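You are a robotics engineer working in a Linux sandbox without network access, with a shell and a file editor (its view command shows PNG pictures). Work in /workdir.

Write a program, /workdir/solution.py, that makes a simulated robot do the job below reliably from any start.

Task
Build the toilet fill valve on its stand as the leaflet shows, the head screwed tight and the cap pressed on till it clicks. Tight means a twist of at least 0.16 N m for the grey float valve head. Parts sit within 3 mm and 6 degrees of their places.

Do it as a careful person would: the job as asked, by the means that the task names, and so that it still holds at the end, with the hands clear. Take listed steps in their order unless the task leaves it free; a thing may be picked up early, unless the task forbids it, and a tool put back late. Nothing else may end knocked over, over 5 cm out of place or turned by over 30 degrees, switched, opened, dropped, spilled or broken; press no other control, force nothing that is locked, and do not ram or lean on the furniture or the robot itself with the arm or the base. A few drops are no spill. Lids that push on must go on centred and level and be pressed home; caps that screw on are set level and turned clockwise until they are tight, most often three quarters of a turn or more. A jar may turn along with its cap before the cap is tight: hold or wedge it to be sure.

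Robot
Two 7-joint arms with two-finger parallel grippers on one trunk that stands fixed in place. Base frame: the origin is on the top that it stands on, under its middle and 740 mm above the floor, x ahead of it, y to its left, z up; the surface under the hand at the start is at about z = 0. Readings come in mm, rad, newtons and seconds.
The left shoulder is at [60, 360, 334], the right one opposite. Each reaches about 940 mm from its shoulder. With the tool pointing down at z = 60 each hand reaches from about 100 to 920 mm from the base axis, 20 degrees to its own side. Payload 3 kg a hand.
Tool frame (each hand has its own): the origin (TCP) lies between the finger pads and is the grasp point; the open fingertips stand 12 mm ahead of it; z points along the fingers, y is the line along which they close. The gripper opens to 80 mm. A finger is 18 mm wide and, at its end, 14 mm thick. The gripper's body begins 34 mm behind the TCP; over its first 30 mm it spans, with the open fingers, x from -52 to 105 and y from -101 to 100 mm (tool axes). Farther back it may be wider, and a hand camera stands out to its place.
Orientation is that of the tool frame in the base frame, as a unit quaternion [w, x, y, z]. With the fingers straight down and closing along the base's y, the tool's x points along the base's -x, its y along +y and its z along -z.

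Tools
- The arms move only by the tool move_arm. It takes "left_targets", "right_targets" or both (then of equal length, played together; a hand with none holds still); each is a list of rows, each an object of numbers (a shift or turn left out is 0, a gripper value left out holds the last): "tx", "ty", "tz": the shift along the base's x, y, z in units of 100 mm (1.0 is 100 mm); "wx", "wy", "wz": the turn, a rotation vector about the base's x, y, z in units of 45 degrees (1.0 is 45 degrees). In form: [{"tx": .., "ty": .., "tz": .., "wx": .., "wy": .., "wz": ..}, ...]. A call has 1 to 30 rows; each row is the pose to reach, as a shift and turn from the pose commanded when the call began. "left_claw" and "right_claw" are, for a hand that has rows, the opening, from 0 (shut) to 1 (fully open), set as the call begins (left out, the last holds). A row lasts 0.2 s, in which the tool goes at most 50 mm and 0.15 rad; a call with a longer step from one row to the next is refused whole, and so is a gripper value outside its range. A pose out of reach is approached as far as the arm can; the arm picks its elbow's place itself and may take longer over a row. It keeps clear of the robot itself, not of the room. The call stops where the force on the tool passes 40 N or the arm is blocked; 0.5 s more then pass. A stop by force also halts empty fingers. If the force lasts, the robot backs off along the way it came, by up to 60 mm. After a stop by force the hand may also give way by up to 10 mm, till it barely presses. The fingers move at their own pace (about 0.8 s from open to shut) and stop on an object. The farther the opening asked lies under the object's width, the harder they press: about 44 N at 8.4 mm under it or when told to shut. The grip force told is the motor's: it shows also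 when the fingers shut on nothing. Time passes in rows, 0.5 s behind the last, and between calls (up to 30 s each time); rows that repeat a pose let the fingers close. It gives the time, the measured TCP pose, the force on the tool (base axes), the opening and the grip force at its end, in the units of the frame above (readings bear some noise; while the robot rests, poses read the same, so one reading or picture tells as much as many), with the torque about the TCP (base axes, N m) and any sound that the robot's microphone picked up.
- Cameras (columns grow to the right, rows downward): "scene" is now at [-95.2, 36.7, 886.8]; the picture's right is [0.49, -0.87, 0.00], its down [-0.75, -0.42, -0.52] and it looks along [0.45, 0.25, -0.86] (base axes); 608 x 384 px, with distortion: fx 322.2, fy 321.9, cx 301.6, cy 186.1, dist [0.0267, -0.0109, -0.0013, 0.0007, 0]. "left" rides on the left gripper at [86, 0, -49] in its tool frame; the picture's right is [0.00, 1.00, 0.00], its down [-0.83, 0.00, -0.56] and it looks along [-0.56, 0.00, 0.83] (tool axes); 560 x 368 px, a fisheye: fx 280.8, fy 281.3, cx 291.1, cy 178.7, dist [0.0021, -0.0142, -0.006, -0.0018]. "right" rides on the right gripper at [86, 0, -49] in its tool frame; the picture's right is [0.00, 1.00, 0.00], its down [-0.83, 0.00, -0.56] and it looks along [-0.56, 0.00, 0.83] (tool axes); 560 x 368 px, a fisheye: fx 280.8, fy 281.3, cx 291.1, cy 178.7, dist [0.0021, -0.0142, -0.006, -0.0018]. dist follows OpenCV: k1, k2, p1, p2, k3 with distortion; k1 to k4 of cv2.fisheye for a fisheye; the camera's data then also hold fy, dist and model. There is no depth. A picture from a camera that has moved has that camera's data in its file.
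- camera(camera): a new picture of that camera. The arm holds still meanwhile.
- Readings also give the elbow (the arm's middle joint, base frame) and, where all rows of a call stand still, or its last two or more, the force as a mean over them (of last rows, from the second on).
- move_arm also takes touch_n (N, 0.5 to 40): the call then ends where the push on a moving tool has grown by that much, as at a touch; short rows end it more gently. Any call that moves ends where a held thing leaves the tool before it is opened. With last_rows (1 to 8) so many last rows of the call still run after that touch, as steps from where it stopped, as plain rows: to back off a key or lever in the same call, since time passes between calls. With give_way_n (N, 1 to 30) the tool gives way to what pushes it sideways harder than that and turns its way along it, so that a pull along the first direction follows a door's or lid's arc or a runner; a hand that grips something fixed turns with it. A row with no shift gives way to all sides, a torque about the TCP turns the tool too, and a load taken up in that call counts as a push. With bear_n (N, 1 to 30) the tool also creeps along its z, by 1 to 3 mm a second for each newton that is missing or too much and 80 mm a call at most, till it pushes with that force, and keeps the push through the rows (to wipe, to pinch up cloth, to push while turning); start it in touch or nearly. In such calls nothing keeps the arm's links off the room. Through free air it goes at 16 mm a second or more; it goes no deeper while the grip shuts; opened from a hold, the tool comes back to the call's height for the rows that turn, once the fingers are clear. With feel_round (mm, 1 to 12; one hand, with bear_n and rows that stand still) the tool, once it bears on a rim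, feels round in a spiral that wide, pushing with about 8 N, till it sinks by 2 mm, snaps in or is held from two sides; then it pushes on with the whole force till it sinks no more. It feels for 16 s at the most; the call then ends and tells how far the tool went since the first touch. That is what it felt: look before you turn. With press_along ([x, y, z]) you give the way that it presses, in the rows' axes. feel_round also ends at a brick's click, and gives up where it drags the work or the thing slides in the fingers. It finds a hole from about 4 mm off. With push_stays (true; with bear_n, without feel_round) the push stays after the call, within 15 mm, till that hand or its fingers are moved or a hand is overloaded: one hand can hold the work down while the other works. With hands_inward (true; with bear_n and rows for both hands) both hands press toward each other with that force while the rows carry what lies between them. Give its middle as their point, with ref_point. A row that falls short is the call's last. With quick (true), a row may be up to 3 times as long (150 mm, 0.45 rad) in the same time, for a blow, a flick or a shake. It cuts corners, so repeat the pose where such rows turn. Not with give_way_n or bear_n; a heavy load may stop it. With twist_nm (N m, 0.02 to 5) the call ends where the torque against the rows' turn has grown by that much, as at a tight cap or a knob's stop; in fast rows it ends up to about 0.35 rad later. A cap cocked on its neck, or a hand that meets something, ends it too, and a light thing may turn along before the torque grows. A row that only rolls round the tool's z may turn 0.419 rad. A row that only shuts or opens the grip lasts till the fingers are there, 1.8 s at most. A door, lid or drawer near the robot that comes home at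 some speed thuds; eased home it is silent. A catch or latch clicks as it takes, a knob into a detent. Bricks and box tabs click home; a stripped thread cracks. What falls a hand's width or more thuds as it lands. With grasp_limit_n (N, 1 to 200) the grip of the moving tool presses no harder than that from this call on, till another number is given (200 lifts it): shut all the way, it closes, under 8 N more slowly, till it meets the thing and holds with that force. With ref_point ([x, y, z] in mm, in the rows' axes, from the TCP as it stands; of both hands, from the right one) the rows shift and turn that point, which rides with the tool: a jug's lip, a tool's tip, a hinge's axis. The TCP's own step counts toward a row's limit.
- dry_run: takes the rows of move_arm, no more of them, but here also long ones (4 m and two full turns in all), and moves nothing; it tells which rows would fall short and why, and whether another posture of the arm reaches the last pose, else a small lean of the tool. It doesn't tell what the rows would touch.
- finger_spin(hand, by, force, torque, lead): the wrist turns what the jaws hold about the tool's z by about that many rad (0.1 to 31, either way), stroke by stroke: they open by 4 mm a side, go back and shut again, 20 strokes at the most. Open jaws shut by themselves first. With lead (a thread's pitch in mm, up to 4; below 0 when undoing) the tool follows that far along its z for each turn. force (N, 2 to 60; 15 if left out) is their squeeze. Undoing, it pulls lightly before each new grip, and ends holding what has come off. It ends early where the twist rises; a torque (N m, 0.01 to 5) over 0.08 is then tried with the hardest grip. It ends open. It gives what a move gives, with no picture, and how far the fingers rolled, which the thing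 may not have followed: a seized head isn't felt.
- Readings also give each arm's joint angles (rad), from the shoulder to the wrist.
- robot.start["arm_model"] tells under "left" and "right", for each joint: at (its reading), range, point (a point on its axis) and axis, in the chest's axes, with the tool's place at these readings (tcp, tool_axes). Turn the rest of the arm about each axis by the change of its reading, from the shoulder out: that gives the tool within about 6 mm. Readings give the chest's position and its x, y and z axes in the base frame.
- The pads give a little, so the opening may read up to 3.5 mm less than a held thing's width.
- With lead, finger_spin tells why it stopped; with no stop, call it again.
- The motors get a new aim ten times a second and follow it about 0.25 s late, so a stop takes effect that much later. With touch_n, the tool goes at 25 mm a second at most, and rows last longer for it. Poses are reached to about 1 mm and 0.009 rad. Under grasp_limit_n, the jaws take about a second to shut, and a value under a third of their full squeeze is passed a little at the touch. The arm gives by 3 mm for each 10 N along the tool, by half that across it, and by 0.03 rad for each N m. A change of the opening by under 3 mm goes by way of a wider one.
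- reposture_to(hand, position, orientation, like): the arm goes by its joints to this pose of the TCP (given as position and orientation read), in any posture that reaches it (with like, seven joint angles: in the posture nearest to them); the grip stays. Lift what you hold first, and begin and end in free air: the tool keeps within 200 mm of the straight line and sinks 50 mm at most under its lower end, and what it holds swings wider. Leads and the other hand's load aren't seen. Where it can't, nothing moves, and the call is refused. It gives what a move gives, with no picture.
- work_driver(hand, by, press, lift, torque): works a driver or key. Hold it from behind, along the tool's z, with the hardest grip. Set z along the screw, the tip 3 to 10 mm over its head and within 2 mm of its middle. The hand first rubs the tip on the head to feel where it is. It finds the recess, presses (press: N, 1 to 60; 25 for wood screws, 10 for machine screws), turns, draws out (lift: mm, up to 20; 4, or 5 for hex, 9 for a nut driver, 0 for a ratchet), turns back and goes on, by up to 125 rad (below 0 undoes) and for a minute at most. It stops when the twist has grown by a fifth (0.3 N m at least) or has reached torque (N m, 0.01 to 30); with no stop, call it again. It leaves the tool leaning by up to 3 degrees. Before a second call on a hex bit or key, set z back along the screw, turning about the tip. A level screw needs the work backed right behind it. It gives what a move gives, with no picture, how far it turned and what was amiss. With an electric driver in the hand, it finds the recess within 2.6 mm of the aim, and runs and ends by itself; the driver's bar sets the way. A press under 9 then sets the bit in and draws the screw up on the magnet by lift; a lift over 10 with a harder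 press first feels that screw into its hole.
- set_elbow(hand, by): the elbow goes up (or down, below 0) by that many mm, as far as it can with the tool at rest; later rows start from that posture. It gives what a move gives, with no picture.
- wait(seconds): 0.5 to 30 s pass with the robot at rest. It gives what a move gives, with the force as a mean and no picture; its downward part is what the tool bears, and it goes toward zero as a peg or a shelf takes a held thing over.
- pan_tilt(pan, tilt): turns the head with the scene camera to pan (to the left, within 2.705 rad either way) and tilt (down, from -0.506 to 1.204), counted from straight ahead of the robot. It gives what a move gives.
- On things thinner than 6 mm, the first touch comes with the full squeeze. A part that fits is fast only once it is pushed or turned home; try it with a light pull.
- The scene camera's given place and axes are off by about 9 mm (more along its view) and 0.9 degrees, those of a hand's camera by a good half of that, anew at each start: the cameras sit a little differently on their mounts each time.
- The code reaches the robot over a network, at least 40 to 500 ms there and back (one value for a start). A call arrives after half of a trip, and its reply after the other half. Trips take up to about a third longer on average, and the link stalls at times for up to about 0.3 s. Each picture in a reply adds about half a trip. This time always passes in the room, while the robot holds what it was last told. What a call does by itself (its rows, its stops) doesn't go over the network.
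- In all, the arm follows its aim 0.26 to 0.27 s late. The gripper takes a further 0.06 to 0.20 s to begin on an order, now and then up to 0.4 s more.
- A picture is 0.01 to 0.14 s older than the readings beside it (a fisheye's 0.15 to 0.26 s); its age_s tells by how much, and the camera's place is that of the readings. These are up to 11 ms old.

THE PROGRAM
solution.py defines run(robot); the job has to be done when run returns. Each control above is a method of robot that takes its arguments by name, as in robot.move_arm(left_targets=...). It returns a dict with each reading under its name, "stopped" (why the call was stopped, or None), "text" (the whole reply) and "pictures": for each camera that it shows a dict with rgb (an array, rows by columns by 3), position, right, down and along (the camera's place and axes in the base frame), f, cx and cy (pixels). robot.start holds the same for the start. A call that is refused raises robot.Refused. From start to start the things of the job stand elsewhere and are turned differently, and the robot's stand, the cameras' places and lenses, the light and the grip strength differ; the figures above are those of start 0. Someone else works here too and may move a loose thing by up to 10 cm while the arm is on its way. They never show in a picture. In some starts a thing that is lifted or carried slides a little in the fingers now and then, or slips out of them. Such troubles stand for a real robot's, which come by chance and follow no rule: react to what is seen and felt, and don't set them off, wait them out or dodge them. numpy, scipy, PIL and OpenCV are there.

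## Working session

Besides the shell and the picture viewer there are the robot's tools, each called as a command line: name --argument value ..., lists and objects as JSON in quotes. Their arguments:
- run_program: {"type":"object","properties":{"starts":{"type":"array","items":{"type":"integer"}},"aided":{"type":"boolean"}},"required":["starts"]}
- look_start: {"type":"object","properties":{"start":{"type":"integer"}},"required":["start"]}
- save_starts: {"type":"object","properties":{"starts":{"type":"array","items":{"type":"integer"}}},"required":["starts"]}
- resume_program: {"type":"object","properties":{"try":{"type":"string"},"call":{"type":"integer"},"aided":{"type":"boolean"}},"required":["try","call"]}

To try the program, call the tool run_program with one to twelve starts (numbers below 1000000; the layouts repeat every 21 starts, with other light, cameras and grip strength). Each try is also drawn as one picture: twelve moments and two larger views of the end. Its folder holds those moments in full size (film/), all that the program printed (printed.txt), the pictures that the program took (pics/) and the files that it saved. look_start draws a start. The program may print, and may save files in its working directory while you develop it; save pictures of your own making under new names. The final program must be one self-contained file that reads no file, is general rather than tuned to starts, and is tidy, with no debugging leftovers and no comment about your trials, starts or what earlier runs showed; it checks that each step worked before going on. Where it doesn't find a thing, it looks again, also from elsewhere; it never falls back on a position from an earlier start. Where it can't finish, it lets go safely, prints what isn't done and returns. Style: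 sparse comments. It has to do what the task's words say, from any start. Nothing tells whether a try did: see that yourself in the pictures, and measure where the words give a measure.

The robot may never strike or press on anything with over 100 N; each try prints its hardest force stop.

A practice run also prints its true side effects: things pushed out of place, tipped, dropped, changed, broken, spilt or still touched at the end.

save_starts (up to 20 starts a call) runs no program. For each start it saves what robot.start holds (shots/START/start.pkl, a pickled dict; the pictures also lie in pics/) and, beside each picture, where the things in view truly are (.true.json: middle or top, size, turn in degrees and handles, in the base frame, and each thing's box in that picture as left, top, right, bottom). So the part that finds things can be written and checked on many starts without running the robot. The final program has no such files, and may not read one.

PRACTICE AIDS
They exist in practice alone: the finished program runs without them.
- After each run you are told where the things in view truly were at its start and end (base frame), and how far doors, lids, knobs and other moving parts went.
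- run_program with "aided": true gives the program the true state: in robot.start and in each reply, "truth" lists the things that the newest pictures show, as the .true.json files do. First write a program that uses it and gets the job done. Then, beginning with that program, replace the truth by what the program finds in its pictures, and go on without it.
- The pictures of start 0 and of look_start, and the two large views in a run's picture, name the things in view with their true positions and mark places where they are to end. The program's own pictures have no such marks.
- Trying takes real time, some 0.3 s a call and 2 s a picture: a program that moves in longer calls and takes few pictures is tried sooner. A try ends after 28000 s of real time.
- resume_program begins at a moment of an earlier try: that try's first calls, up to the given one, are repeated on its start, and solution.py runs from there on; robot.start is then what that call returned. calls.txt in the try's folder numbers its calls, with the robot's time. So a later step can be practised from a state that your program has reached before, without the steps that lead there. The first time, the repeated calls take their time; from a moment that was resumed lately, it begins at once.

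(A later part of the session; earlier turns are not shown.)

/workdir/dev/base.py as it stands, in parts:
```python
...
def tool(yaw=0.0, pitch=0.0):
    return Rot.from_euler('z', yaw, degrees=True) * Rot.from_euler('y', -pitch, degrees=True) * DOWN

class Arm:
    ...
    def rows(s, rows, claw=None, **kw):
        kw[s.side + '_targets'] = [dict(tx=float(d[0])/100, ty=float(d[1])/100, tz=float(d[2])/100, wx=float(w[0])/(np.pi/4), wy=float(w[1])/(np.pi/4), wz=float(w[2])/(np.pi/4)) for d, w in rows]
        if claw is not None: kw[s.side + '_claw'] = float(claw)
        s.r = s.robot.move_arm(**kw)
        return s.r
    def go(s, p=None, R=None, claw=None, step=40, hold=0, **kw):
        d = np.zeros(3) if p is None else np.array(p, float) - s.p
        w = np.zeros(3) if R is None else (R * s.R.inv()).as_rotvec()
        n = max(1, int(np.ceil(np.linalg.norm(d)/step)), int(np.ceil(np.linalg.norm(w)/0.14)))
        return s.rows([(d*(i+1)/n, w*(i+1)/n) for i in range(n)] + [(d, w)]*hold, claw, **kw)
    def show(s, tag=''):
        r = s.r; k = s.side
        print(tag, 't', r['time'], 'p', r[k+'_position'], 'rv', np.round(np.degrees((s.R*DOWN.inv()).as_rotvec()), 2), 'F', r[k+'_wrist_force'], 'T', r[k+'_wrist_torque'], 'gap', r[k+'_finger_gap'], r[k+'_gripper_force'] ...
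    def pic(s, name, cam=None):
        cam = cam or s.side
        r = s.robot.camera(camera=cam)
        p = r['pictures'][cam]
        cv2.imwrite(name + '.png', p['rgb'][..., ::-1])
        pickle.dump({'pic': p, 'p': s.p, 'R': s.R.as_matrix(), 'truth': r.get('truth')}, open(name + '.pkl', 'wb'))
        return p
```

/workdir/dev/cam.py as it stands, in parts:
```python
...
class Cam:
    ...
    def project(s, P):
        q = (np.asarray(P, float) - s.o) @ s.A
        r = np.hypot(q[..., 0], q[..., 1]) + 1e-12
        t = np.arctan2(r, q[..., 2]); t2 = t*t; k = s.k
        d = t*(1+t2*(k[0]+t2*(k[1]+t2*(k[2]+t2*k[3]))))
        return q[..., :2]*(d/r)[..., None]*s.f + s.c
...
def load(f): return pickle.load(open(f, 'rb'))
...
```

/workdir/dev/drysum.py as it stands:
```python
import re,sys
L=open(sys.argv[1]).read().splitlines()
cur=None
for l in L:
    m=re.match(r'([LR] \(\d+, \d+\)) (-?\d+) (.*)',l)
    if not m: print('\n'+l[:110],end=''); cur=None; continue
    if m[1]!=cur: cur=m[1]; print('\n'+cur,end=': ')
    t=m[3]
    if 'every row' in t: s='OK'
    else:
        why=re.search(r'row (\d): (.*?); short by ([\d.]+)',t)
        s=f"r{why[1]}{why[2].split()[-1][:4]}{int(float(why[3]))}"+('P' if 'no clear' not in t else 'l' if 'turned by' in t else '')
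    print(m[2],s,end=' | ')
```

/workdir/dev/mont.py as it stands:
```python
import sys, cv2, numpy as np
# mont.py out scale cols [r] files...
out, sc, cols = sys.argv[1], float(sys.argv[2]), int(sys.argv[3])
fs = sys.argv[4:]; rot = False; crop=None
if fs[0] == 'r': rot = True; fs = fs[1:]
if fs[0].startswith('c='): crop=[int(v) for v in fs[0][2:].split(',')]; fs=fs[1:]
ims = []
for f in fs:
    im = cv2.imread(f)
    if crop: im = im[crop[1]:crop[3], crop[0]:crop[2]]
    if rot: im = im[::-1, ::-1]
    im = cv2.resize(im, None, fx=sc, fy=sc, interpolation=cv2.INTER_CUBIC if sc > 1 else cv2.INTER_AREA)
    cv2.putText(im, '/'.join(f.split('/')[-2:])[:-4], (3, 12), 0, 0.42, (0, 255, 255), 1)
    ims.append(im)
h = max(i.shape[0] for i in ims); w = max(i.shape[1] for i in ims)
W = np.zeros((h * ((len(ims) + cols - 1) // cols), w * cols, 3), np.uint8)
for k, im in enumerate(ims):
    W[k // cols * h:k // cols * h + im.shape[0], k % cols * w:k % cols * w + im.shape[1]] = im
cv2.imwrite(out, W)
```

```bash
cd /workdir; cat dev/base.py > solution.py; cat >> solution.py <<'EOF'

def dry(a, path):
    rows = []
    for q, yaw, pitch in path:
        d = np.array(q) - a.p
        w = (tool(yaw, pitch) * a.R.inv()).as_rotvec()
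        rows.append(dict(tx=d[0]/100, ty=d[1]/100, tz=d[2]/100, wx=w[0]/(np.pi/4), wy=w[1]/(np.pi/4), wz=w[2]/(np.pi/4)))
    return a.robot.dry_run(**{a.side+'_targets': rows})

def fk(m, q):
    R, t = np.eye(3), np.zeros(3)
    for at, p, ax, v in zip(m['at'], m['point'], m['axis'], q):
        S = Rot.from_rotvec(np.array(ax)*(v-at)).as_matrix()
        t = t + R @ (p - S @ p); R = R @ S
    return R @ m['tcp'] + t + [0, 0, 334], Rot.from_matrix(R @ np.array(m['tool_axes']).T)

def run(robot):
    a = Arm(robot); b = Arm(robot, 'right')
    b.go([380, -250, 350], tool(0, 0))
    a.go([400, 330, 300], tool(0, 0))
    P = [(158,271), (192,304), (175,280), (217,379), (202, 311), (184, 255), (195, 240), (170, 400), (120, 220)]
    for p in P:
        u = np.array(p) - [60, 360]; r = np.linalg.norm(u); u = u/r
        be = np.degrees(np.arctan2(u[1], u[0]))
        for dy, pitch in [(35, -35), (-35, -35), (35, -45), (-35, -45), (0, -48), (-179, 26)]:
            R = tool(be+dy, pitch); g = np.array([p[0], p[1], 17]); pre = g - R.apply([0,0,70])
            gate = np.array([60, 360, 220]) + np.append(u, 0)*max(r, 300)
            print('L', p, dy*100+(abs(pitch) if dy >= 0 else -abs(pitch)), dry(a, [(gate, be+dy/2, 0), (gate, be+dy, pitch), (pre, be+dy, pitch), (g, be+dy, pitch)])['text'].replace('\n', ' | '))
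    for q1 in (-2.3, -2.8):
        q = [q1, 0.0, 0, 1.9, 0, 1.24, 0]
        p, R = fk(robot.start['arm_model']['left'], q); x = R.as_quat()
        a.r = robot.reposture_to(hand='left', position=p.tolist(), orientation=[x[3], x[0], x[1], x[2]], like=q); a.show()
        print('park', a.r['left_joint angles'])
        b.go([300, 50, 300], tool(90, 0)); b.show()
        for p in P + [(232, 364), (250, 359), (227, 320)]:
            u = np.array(p) - [60, 360]; r = np.linalg.norm(u); u = u/r
            be = np.degrees(np.arctan2(-u[1], -u[0])) % 360
            for yaw, pitch in [(be, 0), (be, 10), (be, 20), (be-30, 0), (be-30, 15)]:
                R = tool(yaw, pitch); g = np.array([p[0], p[1], 14]); pre = g - R.apply([0,0,70])
                gate = pre*[1, 1, 0] + [0, 0, 170]
                print('R', p, int(yaw-be+pitch), dry(b, [(gate, yaw, pitch), (pre, yaw, pitch), (g, yaw, pitch)])['text'].replace('\n', ' | '))
    print('end')
EOF
```

```text
(no output)
```

run_program --starts '[0]' --aided true

```text
start 0: the program ran to its end; ended at 92 s after 180 calls; force stops 0; side effects: none; picture: runs/011_start0/film.png
truly, at the start (base frame, mm): yellow lock ring middle [370.0, 202.0, 7.0], turned -88.0 degrees; black float middle [386.0, 328.0, 22.0], turned -78.0 degrees; red diaphragm middle [232.0, 364.0, 10.0], turned -82.0 degrees; grey float valve head middle [405.0, 415.0, 19.0], turned -89.0 degrees; teal top cap middle [396.0, 496.0, 14.0], turned -81.0 degrees; fill valve leaflet middle [558.0, 307.0, 133.0], turned -89.0 degrees; mixer lever middle [249.0, -137.0, 128.0], turned -35.0 degrees; chrome dome middle [268.0, -110.0, 100.0], turned -35.0 degrees; mixer leaflet middle [547.0, -240.0, 133.0], turned -90.0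 degrees
truly, at the end (base frame, mm): yellow lock ring middle [370.0, 202.0, 7.0], turned -88.0 degrees; black float middle [386.0, 328.0, 22.0], turned -78.0 degrees; red diaphragm middle [232.0, 364.0, 10.0], turned -82.0 degrees; grey float valve head middle [405.0, 415.0, 19.0], turned -89.0 degrees; teal top cap middle [396.0, 496.0, 14.0], turned -81.0 degrees; mixer lever middle [249.0, -137.0, 128.0], turned -35.0 degrees; chrome dome middle [268.0, -110.0, 100.0], turned -35.0 degrees; new cartridge middle [357.0, -246.0, 33.0], turned -35.0 degrees; fill valve leaflet middle [558.0, 307.0, 133.0], turned -89.0 degrees; mixer leaflet middle [547.0, -240.0, 133.0], turned -90.0 degrees
1: the arm would meet the other arm; short by 134.0 mm and 0.471 rad; no clear posture reaches the last pose from here)
R (170, 400) -15 right hand would fall short: row 1, 2, 3 (row 1: the arm would meet the other arm; short by 79.0 mm and 0.279 rad; no clear posture reaches the last pose from here)
R (120, 220) 0 right hand would fall short: row 2, 3 (row 2: the arm would meet the robot's body; short by 24.0 mm and 0.0 rad; no clear posture reaches the last pose from here; it does with the tool turned by [0.105, 0.244, 0.0] rad about the base axes)
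R (120, 220) 10 every row is in reach
R (120, 220) 20 every row is in reach
R (120, 220) -30 right hand would fall short: row 2, 3 (row 2: the arm would meet the robot's body; short by 24.0 mm and 0.0 rad; no clear posture reaches the last pose from here; it does with the tool turned by [0.035, 0.262, 0.0] rad about the base axes)
R (120, 220) -15 every row is in reach
R (232, 364) 0 right hand would fall short: row 1, 2, 3 (row 1: the arm would meet the other arm; short by 50.0 mm and 0.227 rad; another posture of the arm reaches the last pose)
R (232, 364) 10 right hand would fall short: row 1 (row 1: the arm would meet the other arm; short by 10.0 mm and 0.052 rad; another posture of the arm reaches the last pose)
R (232, 364) 20 every row is in reach
R (232, 364) -30 right hand would fall short: row 1, 2, 3 (row 1: the arm would meet the other arm; short by 52.0 mm and 0.157 rad; another posture of the arm reaches the last pose)
R (232, 364) -15 every row is in reach
R (250, 359) 0 right hand would fall short: row 1, 2, 3 (row 1: the arm would meet the other arm; short by 21.0 mm and 0.087 rad; another posture of the arm reaches the last pose)
R (250, 359) 10 every row is in reach
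R (250, 359) 20 every row is in reach
R (250, 359) -30 right hand would fall short: row 1, 2, 3 (row 1: the arm would meet the other arm; short by 24.0 mm and 0.07 rad; another posture of the arm reaches the last pose)
R (250, 359) -15 every row is in reach
R (227, 320) 0 right hand would fall short: row 1, 2, 3 (row 1: the arm would meet the other arm; short by 20.0 mm and 0.087 rad; another posture of the arm reaches the last pose)
R (227, 320) 10 every row is in reach
R (227, 320) 20 every row is in reach
R (227, 320) -30 right hand would fall short: row 1, 2, 3 (row 1: the arm would meet the other arm; short by 21.0 mm and 0.052 rad; another posture of the arm reaches the last pose)
R (227, 320) -15 every row is in reach
end
```

```bash
cd /workdir; python3 dev/drysum.py $(ls -d runs/* | tail -1)/printed.txt
```

```text
L (158, 271): 3535 r4body44l | -3535 r4body44l | 3545 r4body13l | -3545 r4body13l | 48 OK | -17926 r2body0l | 
L (192, 304): 3535 r4body19l | -3535 r4body15l | 3545 OK | -3545 OK | 48 OK | -17926 r2body0P | 
L (175, 280): 3535 r4body26l | -3535 r4body26l | 3545 OK | -3545 OK | 48 OK | -17926 r2body0P | 
L (217, 379): 3535 OK | -3535 OK | 3545 OK | -3545 OK | 48 OK | -17926 r4shou47P | 
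L (202, 311): 3535 OK | -3535 OK | 3545 OK | -3545 OK | 48 OK | -17926 r2body0P | 
L (184, 255): 3535 OK | -3535 OK | 3545 OK | -3545 OK | 48 OK | -17926 r2body0P | 
L (195, 240): 3535 OK | -3535 OK | 3545 OK | -3545 OK | 48 OK | -17926 r2body0P | 
L (170, 400): 3535 r4body48l | -3535 r4body48l | 3545 r4body25l | -3545 r4body29l | 48 r4body12l | -17926 r3body47l | 
L (120, 220): 3535 OK | -3535 OK | 3545 OK | -3545 OK | 48 OK | -17926 r2body0P | 
 t 32.9 p [-314.0, 778.0, 397.4] rv [ -0.    -0.14 131.95] F [0.0, 0.1, 0.5] T [0.02, -0.03, 0.0] gap 79.9 0.0
park [-1.52, 0.0, -0.782, 1.899, 0.002, 1.241, 0.0]
 t 36.4 p [299.8, 50.2, 301.1] rv [-0.25 -0.   90.16] F [0.5, 0.0, -0.3] T [0.03, 0.02, 0.0] gap 80.3 0.0 stop
R (158, 271): 0 r1arm37l | 10 r2body18l | 20 r3body15l | -30 r1arm37l | -15 r3body57l | 
R (192, 304): 0 r1arm51l | 10 r1arm3l | 20 OK | -30 r1arm50l | -15 OK | 
R (175, 280): 0 r1arm38l | 10 r3body39l | 20 OK | -30 r1arm38l | -15 r3body20l | 
R (217, 379): 0 r1arm93P | 10 r1arm50P | 20 r1arm20P | -30 r1arm95P | -15 r1arm22P | 
R (202, 311): 0 r1arm50l | 10 OK | 20 OK | -30 r1arm49l | -15 OK | 
R (184, 255): 0 r1arm8P | 10 OK | 20 OK | -30 r1arm8P | -15 OK | 
R (195, 240): 0 OK | 10 OK | 20 OK | -30 OK | -15 OK | 
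R (170, 400): 0 r1arm152 | 10 r1arm128 | 20 r1arm81 | -30 r1arm149 | -15 r1arm97 | 
R (120, 220): 0 r2body24l | 10 OK | 20 OK | -30 r2body24l | -15 OK | 
R (232, 364): 0 r1arm64P | 10 r1arm21P | 20 OK | -30 r1arm67P | -15 OK | 
R (250, 359): 0 r1arm31P | 10 r1arm10P | 20 OK | -30 r1arm37P | -15 OK | 
R (227, 320): 0 r1arm34P | 10 OK | 20 OK | -30 r1arm36P | -15 OK | 
 t 64.9 p [-468.7, 547.7, 396.8] rv [1.6000e-01 1.6000e-01 1.6055e+02] F [-0.7, -0.2, -0.3] T [0.03, 0.03, -0.
park [-1.744, 0.002, -1.058, 1.899, -0.002, 1.239, 0.002]
 t 66.0 p [300.2, 49.9, 299.9] rv [ 0.13 -0.13 90.  ] F [0.1, 0.3, -0.8] T [0.04, -0.03, -0.01] gap 80.3 0.1 s
R (158, 271): 0 r1arm17l | 10 r2body18l | 20 r3body15l | -30 r1arm17l | -15 r3body58l | 
R (192, 304): 0 r1arm34l | 10 r3body22l | 20 OK | -30 r1arm34l | -15 r3body4l | 
R (175, 280): 0 r1arm21l | 10 r3body41l | 20 OK | -30 r1arm20l | -15 r3body22l | 
R (217, 379): 0 r1arm79P | 10 r1arm30P | 20 r1arm10P | -30 r1arm80P | -15 OK | 
R (202, 311): 0 r1arm34l | 10 OK | 20 OK | -30 r1arm35l | -15 OK | 
R (184, 255): 0 OK | 10 OK | 20 OK | -30 OK | -15 OK | 
R (195, 240): 0 OK | 10 OK | 20 OK | -30 OK | -15 OK | 
R (170, 400): 0 r1arm141 | 10 r1arm115 | 20 r1arm71 | -30 r1arm134 | -15 r1arm79 | 
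R (120, 220): 0 r2body24l | 10 OK | 20 OK | -30 r2body24l | -15 OK | 
R (232, 364): 0 r1arm50P | 10 r1arm10P | 20 OK | -30 r1arm52P | -15 OK | 
R (250, 359): 0 r1arm21P | 10 OK | 20 OK | -30 r1arm24P | -15 OK | 
R (227, 320): 0 r1arm20P | 10 OK | 20 OK | -30 r1arm21P | -15 OK | 
end
```

```bash
cd /workdir; cat dev/base.py > solution.py; cat >> solution.py <<'EOF'

def run(robot):
    a = Arm(robot); b = Arm(robot, 'right')
    b.go([380, -250, 380], tool(0, 0))
    S = np.array([288, 181, 0])
    if a.p[0] < 200: a.go([300, 650, 350], tool(0, 0))
    a.go([370, 350, 320], tool(0, -25), hold=1); a.pic('v0')
    T = {t['name'].split()[0]: np.array(t['centre']) for t in a.r['truth'] + robot.start['truth'] + robot.camera(camera='left')['truth']}
    a.go([400, 450, 300], tool(30, -30), hold=1); a.pic('v1')
    for i, (yaw, pitch, z) in enumerate([(60, 0, 200), (-20, -25, 250), (-110, 0, 200), (-30, 0, 155)]):
        a.go(S + [0, 0, z], tool(yaw, pitch), hold=1); a.pic(f'c{i}')
    a.go(S + [30, 0, 230], tool(0, 0))
    for n, z in [('yellow', 13), ('black', 36), ('grey', 26), ('red', 21), ('teal', 19)]:
        if n not in T: print('missing', n); continue
        c = T[n]*[1, 1, 0]; u = c - [60, 360, 0]; r = np.linalg.norm(u); be = np.degrees(np.arctan2(u[1], u[0]))
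        if np.linalg.norm(c - S) < 135 or (r < 280 and be < -22): continue
        G = tool(0 if r > 280 else be, 0 if r > 280 else -25 if r > 200 else -42)
        up = np.array([60, 360, 230]) + u/r*max(r, 300)
        a.go(up, G)
        a.go(c + [0, 0, z] - G.apply([0, 0, 50]), G, hold=1); a.pic(n)
        a.go(up, G)
    pickle.dump(T, open('T.pkl', 'wb'))
EOF
```

```text
(no output)
```

run_program --starts '[1,2,3,4,5,7,11,13,15,18,30,37]' --aided true

```text
start 1: the program ran to its end; ended at 38 s after 31 calls; force stops 0; side effects: none; picture: runs/012_start1/film.png
truly, at the start (base frame, mm): yellow lock ring middle [278.0, 323.0, 7.0], turned -95.0 degrees; black float middle [406.0, 278.0, 22.0], turned -103.0 degrees; red diaphragm middle [204.0, 274.0, 10.0], turned -65.0 degrees; grey float valve head middle [383.0, 367.0, 19.0], turned -71.0 degrees; teal top cap middle [296.0, 497.0, 14.0], turned -51.0 degrees; fill valve leaflet middle [565.0, 338.0, 133.0], turned -94.0 degrees; mixer leaflet middle [547.0, -240.0, 133.0], turned -90.0 degrees
truly, at the end (base frame, mm): yellow lock ring middle [278.0, 323.0, 7.0], turned -95.0 degrees; black float middle [406.0, 278.0, 22.0], turned -103.0 degrees; red diaphragm middle [204.0, 274.0, 10.0], turned -65.0 degrees; grey float valve head middle [383.0, 367.0, 19.0], turned -71.0 degrees; teal top cap middle [296.0, 497.0, 14.0], turned -51.0 degrees; mixer lever middle [249.0, -137.0, 128.0], turned -35.0 degrees; chrome dome middle [268.0, -110.0, 100.0], turned -35.0 degrees; fill valve leaflet middle [565.0, 338.0, 133.0], turned -94.0 degrees; mixer leaflet middle [547.0, -240.0, 133.0], turned -90.0 degrees; new cartridge middle [357.0, -246.0, 33.0], turned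 -35.0 degrees; scrap tray middle [318.0, -365.0, 13.0], turned -90.0 degrees

start 2: the program ran to its end; ended at 40 s after 27 calls; force stops 0; side effects: none; picture: runs/012_start2/film.png
truly, at the start (base frame, mm): yellow lock ring middle [198.0, 171.0, 7.0], turned -50.0 degrees; black float middle [389.0, 333.0, 22.0], turned -84.0 degrees; red diaphragm middle [169.0, 263.0, 10.0], turned -81.0 degrees; grey float valve head middle [399.0, 427.0, 19.0], turned -95.0 degrees; teal top cap middle [336.0, 463.0, 14.0], turned -86.0 degrees; mixer leaflet middle [547.0, -240.0, 133.0], turned -90.0 degrees; fill valve leaflet middle [546.0, 299.0, 133.0], turned -91.0 degrees; mixer lever middle [249.0, -137.0, 128.0], turned -35.0 degrees; chrome dome middle [268.0, -110.0, 100.0], turned -35.0 degrees
truly, at the end (base frame, mm): yellow lock ring middle [198.0, 171.0, 7.0], turned -50.0 degrees; black float middle [389.0, 333.0, 22.0], turned -84.0 degrees; red diaphragm middle [169.0, 263.0, 10.0], turned -81.0 degrees; grey float valve head middle [399.0, 427.0, 19.0], turned -95.0 degrees; teal top cap middle [336.0, 463.0, 14.0], turned -86.0 degrees; fill valve leaflet middle [546.0, 299.0, 133.0], turned -91.0 degrees; mixer lever middle [249.0, -137.0, 128.0], turned -35.0 degrees; chrome dome middle [268.0, -110.0, 100.0], turned -35.0 degrees; mixer leaflet middle [547.0, -240.0, 133.0], turned -90.0 degrees; new cartridge middle [357.0, -246.0, 33.0], turned -35.0 degrees; scrap tray middle [318.0, -365.0, 13.0], turned -90.0 degrees

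start 3: the program ran to its end; ended at 36 s after 27 calls; force stops 0; side effects: none; picture: runs/012_start3/film.png
truly, at the start (base frame, mm): yellow lock ring middle [219.0, 321.0, 7.0], turned -74.0 degrees; black float middle [383.0, 217.0, 22.0], turned -101.0 degrees; red diaphragm middle [158.0, 271.0, 10.0], turned -90.0 degrees; grey float valve head middle [401.0, 330.0, 19.0], turned -106.0 degrees; teal top cap middle [360.0, 433.0, 14.0], turned -111.0 degrees; fill valve leaflet middle [568.0, 282.0, 133.0], turned -87.0 degrees; mixer lever middle [249.0, -137.0, 128.0], turned -35.0 degrees; chrome dome middle [268.0, -110.0, 100.0], turned -35.0 degrees; mixer leaflet middle [547.0, -240.0, 133.0], turned -90.0 degrees
truly, at the end (base frame, mm): yellow lock ring middle [179.0, 359.0, 7.0], turned -75.0 degrees; black float middle [383.0, 217.0, 22.0], turned -101.0 degrees; red diaphragm middle [158.0, 271.0, 10.0], turned -90.0 degrees; grey float valve head middle [401.0, 330.0, 19.0], turned -106.0 degrees; teal top cap middle [360.0, 433.0, 14.0], turned -111.0 degrees; fill valve leaflet middle [568.0, 282.0, 133.0], turned -87.0 degrees; mixer lever middle [249.0, -137.0, 128.0], turned -35.0 degrees; chrome dome middle [268.0, -110.0, 100.0], turned -35.0 degrees; mixer leaflet middle [547.0, -240.0, 133.0], turned -90.0 degrees; new cartridge middle [357.0, -246.0, 33.0], turned -35.0 degrees; scrap tray middle [318.0, -365.0, 13.0], turned -90.0 degrees

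start 4: the program ran to its end; ended at 43 s after 27 calls; force stops 0; side effects: none; picture: runs/012_start4/film.png
truly, at the start (base frame, mm): yellow lock ring middle [200.0, 282.0, 7.0], turned -81.0 degrees; black float middle [371.0, 252.0, 22.0], turned -82.0 degrees; red diaphragm middle [403.0, 354.0, 10.0], turned -52.0 degrees; grey float valve head middle [396.0, 441.0, 19.0], turned -105.0 degrees; teal top cap middle [276.0, 512.0, 14.0], turned -118.0 degrees; fill valve leaflet middle [559.0, 334.0, 133.0], turned -85.0 degrees; mixer lever middle [249.0, -137.0, 128.0], turned -35.0 degrees; chrome dome middle [268.0, -110.0, 100.0], turned -35.0 degrees; mixer leaflet middle [547.0, -240.0, 133.0], turned -90.0 degrees
truly, at the end (base frame, mm): yellow lock ring middle [200.0, 282.0, 7.0], turned -81.0 degrees; black float middle [371.0, 252.0, 22.0], turned -82.0 degrees; red diaphragm middle [403.0, 354.0, 10.0], turned -52.0 degrees; grey float valve head middle [396.0, 441.0, 19.0], turned -105.0 degrees; teal top cap middle [276.0, 512.0, 14.0], turned -118.0 degrees; mixer lever middle [249.0, -137.0, 128.0], turned -35.0 degrees; chrome dome middle [268.0, -110.0, 100.0], turned -35.0 degrees; mixer leaflet middle [547.0, -240.0, 133.0], turned -90.0 degrees; fill valve leaflet middle [559.0, 334.0, 133.0], turned -85.0 degrees; new cartridge middle [357.0, -246.0, 33.0], turned -35.0 degrees; scrap tray middle [318.0, -365.0, 13.0], turned -90.0 degrees

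start 5: the program ran to its end; ended at 39 s after 31 calls; force stops 0; side effects: none; picture: runs/012_start5/film.png
truly, at the start (base frame, mm): yellow lock ring middle [201.0, 288.0, 7.0], turned -118.0 degrees; black float middle [390.0, 279.0, 22.0], turned -107.0 degrees; red diaphragm middle [368.0, 356.0, 10.0], turned -63.0 degrees; grey float valve head middle [389.0, 418.0, 19.0], turned -91.0 degrees; teal top cap middle [338.0, 491.0, 14.0], turned -113.0 degrees; fill valve leaflet middle [551.0, 315.0, 133.0], turned -94.0 degrees; mixer lever middle [249.0, -137.0, 128.0], turned -35.0 degrees; chrome dome middle [268.0, -110.0, 100.0], turned -35.0 degrees; mixer leaflet middle [547.0, -240.0, 133.0], turned -90.0 degrees
truly, at the end (base frame, mm): yellow lock ring middle [201.0, 288.0, 7.0], turned -118.0 degrees; black float middle [390.0, 279.0, 22.0], turned -107.0 degrees; red diaphragm middle [368.0, 356.0, 10.0], turned -63.0 degrees; grey float valve head middle [389.0, 418.0, 19.0], turned -91.0 degrees; teal top cap middle [338.0, 491.0, 14.0], turned -113.0 degrees; mixer lever middle [249.0, -137.0, 128.0], turned -35.0 degrees; fill valve leaflet middle [551.0, 315.0, 133.0], turned -94.0 degrees; chrome dome middle [268.0, -110.0, 100.0], turned -35.0 degrees; mixer leaflet middle [547.0, -240.0, 133.0], turned -90.0 degrees; new cartridge middle [357.0, -246.0, 33.0], turned -35.0 degrees; scrap tray middle [318.0, -365.0, 13.0], turned -90.0 degrees

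start 7: the program ran to its end; ended at 34 s after 27 calls; force stops 0; side effects: none; picture: runs/012_start7/film.png
truly, at the start (base frame, mm): yellow lock ring middle [191.0, 287.0, 7.0], turned -106.0 degrees; black float middle [400.0, 218.0, 22.0], turned -82.0 degrees; red diaphragm middle [388.0, 291.0, 10.0], turned -79.0 degrees; grey float valve head middle [403.0, 360.0, 19.0], turned -72.0 degrees; teal top cap middle [233.0, 428.0, 14.0], turned -81.0 degrees; fill valve leaflet middle [557.0, 278.0, 133.0], turned -89.0 degrees; mixer lever middle [249.0, -137.0, 128.0], turned -35.0 degrees; chrome dome middle [268.0, -110.0, 100.0], turned -35.0 degrees; mixer leaflet middle [547.0, -240.0, 133.0], turned -90.0 degrees
truly, at the end (base frame, mm): yellow lock ring middle [191.0, 287.0, 7.0], turned -106.0 degrees; black float middle [400.0, 218.0, 22.0], turned -82.0 degrees; red diaphragm middle [388.0, 291.0, 10.0], turned -79.0 degrees; grey float valve head middle [403.0, 360.0, 19.0], turned -72.0 degrees; teal top cap middle [233.0, 428.0, 14.0], turned -81.0 degrees; mixer lever middle [249.0, -137.0, 128.0], turned -35.0 degrees; fill valve leaflet middle [557.0, 278.0, 133.0], turned -89.0 degrees; chrome dome middle [268.0, -110.0, 100.0], turned -35.0 degrees; mixer leaflet middle [547.0, -240.0, 133.0], turned -90.0 degrees; new cartridge middle [357.0, -246.0, 33.0], turned -35.0 degrees; scrap tray middle [318.0, -365.0, 13.0], turned -90.0 degrees

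start 11: the program ran to its end; ended at 43 s after 31 calls; force stops 0; side effects: none; picture: runs/012_start11/film.png
truly, at the start (base frame, mm): yellow lock ring middle [300.0, 288.0, 7.0], turned -62.0 degrees; black float middle [427.0, 333.0, 22.0], turned -108.0 degrees; red diaphragm middle [227.0, 320.0, 10.0], turned -81.0 degrees; grey float valve head middle [427.0, 437.0, 19.0], turned -72.0 degrees; teal top cap middle [239.0, 510.0, 14.0], turned -87.0 degrees; fill valve leaflet middle [582.0, 344.0, 133.0], turned -90.0 degrees; mixer leaflet middle [547.0, -240.0, 133.0], turned -90.0 degrees; mixer lever middle [249.0, -137.0, 128.0], turned -35.0 degrees; chrome dome middle [268.0, -110.0, 100.0], turned -35.0 degrees
truly, at the end (base frame, mm): yellow lock ring middle [300.0, 288.0, 7.0], turned -62.0 degrees; black float middle [375.0, 410.0, 22.0], turned -112.0 degrees; red diaphragm middle [227.0, 320.0, 10.0], turned -81.0 degrees; grey float valve head middle [427.0, 437.0, 19.0], turned -72.0 degrees; teal top cap middle [239.0, 510.0, 14.0], turned -87.0 degrees; mixer lever middle [249.0, -137.0, 128.0], turned -35.0 degrees; chrome dome middle [268.0, -110.0, 100.0], turned -35.0 degrees; mixer leaflet middle [547.0, -240.0, 133.0], turned -90.0 degrees; new cartridge middle [357.0, -246.0, 33.0], turned -35.0 degrees; fill valve leaflet middle [582.0, 344.0, 133.0], turned -90.0 degrees; scrap tray middle [318.0, -365.0, 13.0], turned -90.0 degrees

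start 13: the program ran to its end; ended at 50 s after 31 calls; force stops 0; side effects: none; picture: runs/012_start13/film.png
truly, at the start (base frame, mm): yellow lock ring middle [371.0, 252.0, 7.0], turned -87.0 degrees; black float middle [377.0, 336.0, 22.0], turned -93.0 degrees; red diaphragm middle [308.0, 382.0, 10.0], turned -120.0 degrees; grey float valve head middle [380.0, 455.0, 19.0], turned -91.0 degrees; teal top cap middle [231.0, 359.0, 14.0], turned -76.0 degrees; fill valve leaflet middle [541.0, 336.0, 133.0], turned -92.0 degrees; mixer leaflet middle [547.0, -240.0, 133.0], turned -90.0 degrees; mixer lever middle [249.0, -137.0, 128.0], turned -35.0 degrees; chrome dome middle [268.0, -110.0, 100.0], turned -35.0 degrees
truly, at the end (base frame, mm): yellow lock ring middle [371.0, 252.0, 7.0], turned -87.0 degrees; black float middle [377.0, 336.0, 22.0], turned -93.0 degrees; red diaphragm middle [252.0, 408.0, 10.0], turned -122.0 degrees; grey float valve head middle [380.0, 455.0, 19.0], turned -91.0 degrees; teal top cap middle [231.0, 359.0, 14.0], turned -76.0 degrees; fill valve leaflet middle [541.0, 336.0, 133.0], turned -92.0 degrees; mixer lever middle [249.0, -137.0, 128.0], turned -35.0 degrees; chrome dome middle [268.0, -110.0, 100.0], turned -35.0 degrees; mixer leaflet middle [547.0, -240.0, 133.0], turned -90.0 degrees; new cartridge middle [357.0, -246.0, 33.0], turned -35.0 degrees; scrap tray middle [318.0, -365.0, 13.0], turned -90.0 degrees

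start 15: the program ran to its end; ended at 35 s after 27 calls; force stops 0; side effects: none; picture: runs/012_start15/film.png
truly, at the start (base frame, mm): yellow lock ring middle [253.0, 296.0, 7.0], turned -88.0 degrees; black float middle [374.0, 298.0, 22.0], turned -90.0 degrees; red diaphragm middle [312.0, 280.0, 10.0], turned -84.0 degrees; grey float valve head middle [366.0, 381.0, 19.0], turned -69.0 degrees; teal top cap middle [217.0, 379.0, 14.0], turned -120.0 degrees; fill valve leaflet middle [535.0, 391.0, 133.0], turned -93.0 degrees; mixer leaflet middle [547.0, -240.0, 133.0], turned -90.0 degrees; chrome dome middle [268.0, -110.0, 100.0], turned -35.0 degrees; mixer lever middle [249.0, -137.0, 128.0], turned -35.0 degrees
truly, at the end (base frame, mm): yellow lock ring middle [253.0, 296.0, 7.0], turned -88.0 degrees; black float middle [374.0, 298.0, 22.0], turned -90.0 degrees; red diaphragm middle [312.0, 280.0, 10.0], turned -84.0 degrees; grey float valve head middle [366.0, 381.0, 19.0], turned -69.0 degrees; teal top cap middle [217.0, 379.0, 14.0], turned -120.0 degrees; fill valve leaflet middle [535.0, 391.0, 133.0], turned -93.0 degrees; mixer lever middle [249.0, -137.0, 128.0], turned -35.0 degrees; chrome dome middle [268.0, -110.0, 100.0], turned -35.0 degrees; mixer leaflet middle [547.0, -240.0, 133.0], turned -90.0 degrees; new cartridge middle [357.0, -246.0, 33.0], turned -35.0 degrees; scrap tray middle [318.0, -365.0, 13.0], turned -90.0 degrees

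start 18: the program ran to its end; ended at 39 s after 28 calls; force stops 0; side effects: none; picture: runs/012_start18/film.png
truly, at the start (base frame, mm): yellow lock ring middle [195.0, 240.0, 7.0], turned -62.0 degrees; black float middle [370.0, 286.0, 22.0], turned -99.0 degrees; red diaphragm middle [269.0, 416.0, 10.0], turned -73.0 degrees; grey float valve head middle [371.0, 384.0, 19.0], turned -96.0 degrees; teal top cap middle [218.0, 516.0, 14.0], turned -81.0 degrees; fill valve leaflet middle [539.0, 378.0, 133.0], turned -88.0 degrees; mixer lever middle [249.0, -137.0, 128.0], turned -35.0 degrees; chrome dome middle [268.0, -110.0, 100.0], turned -35.0 degrees; mixer leaflet middle [547.0, -240.0, 133.0], turned -90.0 degrees
truly, at the end (base frame, mm): yellow lock ring middle [195.0, 240.0, 7.0], turned -62.0 degrees; black float middle [370.0, 286.0, 22.0], turned -99.0 degrees; red diaphragm middle [269.0, 416.0, 10.0], turned -73.0 degrees; grey float valve head middle [371.0, 384.0, 19.0], turned -96.0 degrees; teal top cap middle [218.0, 516.0, 14.0], turned -81.0 degrees; mixer lever middle [249.0, -137.0, 128.0], turned -35.0 degrees; chrome dome middle [268.0, -110.0, 100.0], turned -35.0 degrees; mixer leaflet middle [547.0, -240.0, 133.0], turned -90.0 degrees; fill valve leaflet middle [539.0, 378.0, 133.0], turned -88.0 degrees; new cartridge middle [357.0, -246.0, 33.0], turned -35.0 degrees; scrap tray middle [318.0, -365.0, 13.0], turned -90.0 degrees

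start 30: the program ran to its end; ended at 31 s after 23 calls; force stops 0; side effects: none; picture: runs/012_start30/film.png
truly, at the start (base frame, mm): yellow lock ring middle [403.0, 206.0, 7.0], turned -71.0 degrees; black float middle [371.0, 283.0, 22.0], turned -69.0 degrees; red diaphragm middle [184.0, 255.0, 10.0], turned -123.0 degrees; grey float valve head middle [406.0, 392.0, 19.0], turned -85.0 degrees; teal top cap middle [398.0, 504.0, 14.0], turned -75.0 degrees; mixer lever middle [249.0, -137.0, 128.0], turned -35.0 degrees; chrome dome middle [268.0, -110.0, 100.0], turned -35.0 degrees; fill valve leaflet middle [561.0, 285.0, 133.0], turned -86.0 degrees; mixer leaflet middle [547.0, -240.0, 133.0], turned -90.0 degrees
truly, at the end (base frame, mm): yellow lock ring middle [403.0, 206.0, 7.0], turned -71.0 degrees; black float middle [371.0, 283.0, 22.0], turned -69.0 degrees; red diaphragm middle [184.0, 255.0, 10.0], turned -123.0 degrees; grey float valve head middle [406.0, 392.0, 19.0], turned -85.0 degrees; teal top cap middle [398.0, 504.0, 14.0], turned -75.0 degrees; fill valve leaflet middle [561.0, 285.0, 133.0], turned -86.0 degrees; mixer lever middle [249.0, -137.0, 128.0], turned -35.0 degrees; chrome dome middle [268.0, -110.0, 100.0], turned -35.0 degrees; mixer leaflet middle [547.0, -240.0, 133.0], turned -90.0 degrees; new cartridge middle [357.0, -246.0, 33.0], turned -35.0 degrees; scrap tray middle [318.0, -365.0, 13.0], turned -90.0 degrees

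start 37: the program ran to its end; ended at 41 s after 27 calls; force stops 0; side effects: none; picture: runs/012_start37/film.png
truly, at the start (base frame, mm): yellow lock ring middle [201.0, 184.0, 7.0], turned -68.0 degrees; black float middle [377.0, 259.0, 22.0], turned -91.0 degrees; red diaphragm middle [286.0, 434.0, 10.0], turned -88.0 degrees; grey float valve head middle [372.0, 356.0, 19.0], turned -94.0 degrees; teal top cap middle [311.0, 516.0, 14.0], turned -61.0 degrees; fill valve leaflet middle [552.0, 331.0, 133.0], turned -97.0 degrees; mixer lever middle [249.0, -137.0, 128.0], turned -35.0 degrees; chrome dome middle [268.0, -110.0, 100.0], turned -35.0 degrees; mixer leaflet middle [547.0, -240.0, 133.0], turned -90.0 degrees
truly, at the end (base frame, mm): yellow lock ring middle [201.0, 184.0, 7.0], turned -68.0 degrees; black float middle [377.0, 259.0, 22.0], turned -91.0 degrees; red diaphragm middle [286.0, 434.0, 10.0], turned -88.0 degrees; grey float valve head middle [372.0, 356.0, 19.0], turned -94.0 degrees; teal top cap middle [311.0, 516.0, 14.0], turned -61.0 degrees; mixer lever middle [249.0, -137.0, 128.0], turned -35.0 degrees; chrome dome middle [268.0, -110.0, 100.0], turned -35.0 degrees; fill valve leaflet middle [552.0, 331.0, 133.0], turned -97.0 degrees; mixer leaflet middle [547.0, -240.0, 133.0], turned -90.0 degrees; new cartridge middle [357.0, -246.0, 33.0], turned -35.0 degrees; scrap tray middle [318.0, -365.0, 13.0], turned -90.0 degrees
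```

```bash
cd /workdir; python3 dev/mont.py pics/m.png 0.8 4 r runs/012_start*/v0.png
```

```text
(no output)
```

View /workdir/pics/m.png

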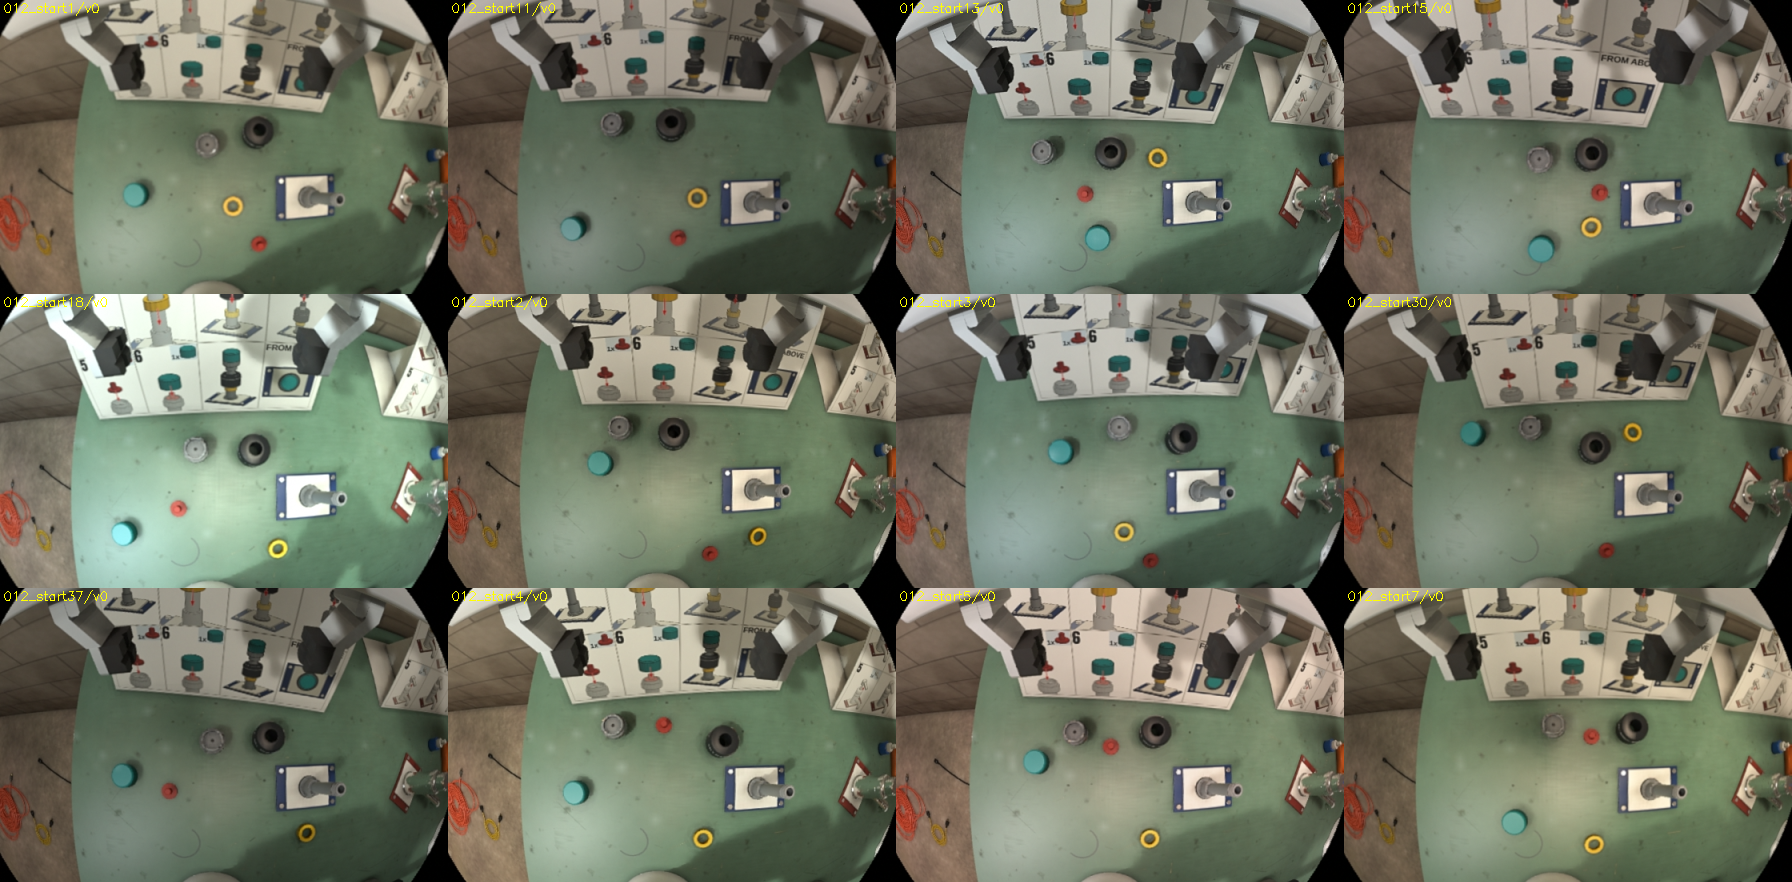

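```bash
cd /workdir/dev; python3 -c "
from cam import *
import glob,matplotlib
" 2>&1 | tail -1; python3 -c "
from cam import *
import glob
S=np.array([288,181,0])
for d in sorted(glob.glob('../runs/012_*')):
    D=load(d+'/v0.pkl'); c=Cam(D['pic']); T={t['name'].split()[0]:np.array(t['centre']) for t in D['truth']}
    L=np.log(cv2.GaussianBlur(D['pic']['rgb'].astype(np.float32),(0,0),0.8)+6); F=np.dstack([L[...,0]-L[...,1],L[...,2]-L[...,1],L.mean(2)])
    def at(P):
        uv=c.project(P).round().astype(int); return F[uv[:,1].clip(0,367),uv[:,0].clip(0,559)]
    a=np.linspace(0,6.28,60); ring=np.c_[np.cos(a),np.sin(a),0*a]
    X,Y=np.meshgrid(np.arange(150,430,5),np.arange(50,580,5)); tb=at(np.c_[X.ravel(),Y.ravel(),0*X.ravel()]); g=-(tb[:,0]+tb[:,1])/2
    f=lambda v:'%+.2f %+.2f %.1f'%tuple(v)
    s=d[-7:]+' tb '+f(np.median(tb,0))+' g%.2f/%.2f'%(np.percentile(g,12),np.percentile(g,90))
    for n,r,z in (('yellow',13,14),('red',7,8),('teal',12,27),('grey',13,33),('black',18,40)):
        s+=' |'+n[0]+' '+f(np.median(at(T[n]*[1,1,0]+ring*r+[0,0,z]),0))
    e=np.linspace(-20,20,20)[:,None]*[1,0,0]
    s+=' |bl '+f(np.median(at(S+e+[0,53,5]),0))+' |w '+f(np.median(at(S+e+[0,33,9]),0))
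    print(s)
"
```

```text
ModuleNotFoundError: No module named 'matplotlib'
_start1 tb -0.12 -0.22 4.8 g0.10/0.22 |y +0.15 -0.62 5.0 |r +0.92 -0.22 4.5 |t -0.46 -0.07 4.9 |g +0.04 -0.09 4.7 |b +0.06 -0.10 4.0 |bl -0.12 +0.25 4.5 |w +0.06 -0.13 5.4
start11 tb -0.12 -0.18 4.6 g0.08/0.20 |y +0.06 -0.39 4.4 |r +0.81 -0.16 4.2 |t -0.35 -0.02 4.9 |g +0.03 -0.04 4.5 |b +0.05 -0.11 3.8 |bl -0.14 +0.32 4.2 |w +0.06 -0.09 5.1
start13 tb -0.16 -0.16 4.7 g0.09/0.22 |y -0.13 -0.21 4.7 |r +0.29 -0.14 4.6 |t -0.48 -0.03 4.9 |g -0.02 -0.04 4.5 |b -0.00 -0.12 4.2 |bl +0.01 -0.05 5.4 |w +0.02 -0.07 5.3
start15 tb -0.11 -0.17 4.7 g0.07/0.20 |y +0.10 -0.43 4.7 |r +0.84 -0.17 4.4 |t -0.53 -0.02 4.9 |g +0.05 -0.04 4.7 |b +0.08 -0.06 4.0 |bl -0.11 +0.30 4.4 |w +0.06 -0.09 5.4
start18 tb -0.20 -0.15 5.1 g0.12/0.25 |y +0.04 -0.91 5.1 |r +0.66 -0.12 5.0 |t -0.43 +0.02 5.4 |g -0.05 -0.04 5.1 |b -0.03 -0.07 4.4 |bl -0.18 +0.24 4.9 |w -0.00 +0.00 5.6
_start2 tb -0.11 -0.21 4.8 g0.11/0.22 |y +0.06 -0.66 4.4 |r +0.74 -0.23 4.2 |t -0.51 -0.08 4.8 |g +0.04 -0.08 4.6 |b +0.06 -0.10 4.1 |bl -0.09 +0.23 4.5 |w +0.06 -0.13 5.4
_start3 tb -0.16 -0.15 4.8 g0.08/0.21 |y +0.13 -0.66 5.0 |r +0.87 -0.16 4.0 |t -0.63 -0.01 4.8 |g +0.00 -0.02 4.8 |b +0.00 -0.04 3.9 |bl -0.14 +0.30 4.5 |w +0.01 -0.06 5.4
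start30 tb -0.11 -0.20 4.7 g0.09/0.22 |y +0.16 -0.84 4.6 |r +0.92 -0.23 4.1 |t -0.66 -0.06 4.6 |g +0.04 -0.07 4.5 |b +0.07 -0.11 3.9 |bl -0.09 +0.22 4.4 |w +0.07 -0.12 5.3
start37 tb -0.14 -0.19 4.5 g0.10/0.22 |y +0.23 -1.45 4.2 |r +0.75 -0.13 4.4 |t -0.54 -0.03 4.7 |g +0.03 -0.05 4.5 |b +0.04 -0.07 3.8 |bl -0.13 +0.29 4.3 |w +0.03 -0.09 5.2
_start4 tb -0.13 -0.21 4.8 g0.10/0.23 |y +0.15 -0.89 4.7 |r +0.87 -0.23 4.4 |t -0.39 -0.05 5.1 |g +0.01 -0.07 4.9 |b +0.02 -0.09 4.0 |bl -0.15 +0.14 4.5 |w +0.02 -0.09 5.4
_start5 tb -0.06 -0.17 4.9 g0.07/0.19 |y +0.06 -0.41 4.8 |r +0.77 -0.18 4.5 |t -0.48 -0.04 4.9 |g +0.08 -0.06 4.7 |b +0.09 -0.08 4.1 |bl -0.06 +0.12 4.6 |w +0.05 -0.05 5.5
_start7 tb -0.09 -0.24 4.8 g0.10/0.23 |y +0.20 -0.94 4.6 |r +0.83 -0.24 4.5 |t -0.41 -0.09 5.0 |g +0.06 -0.13 4.6 |b +0.05 -0.14 4.1 |bl -0.03 +0.17 4.7 |w +0.06 -0.14 5.5
```

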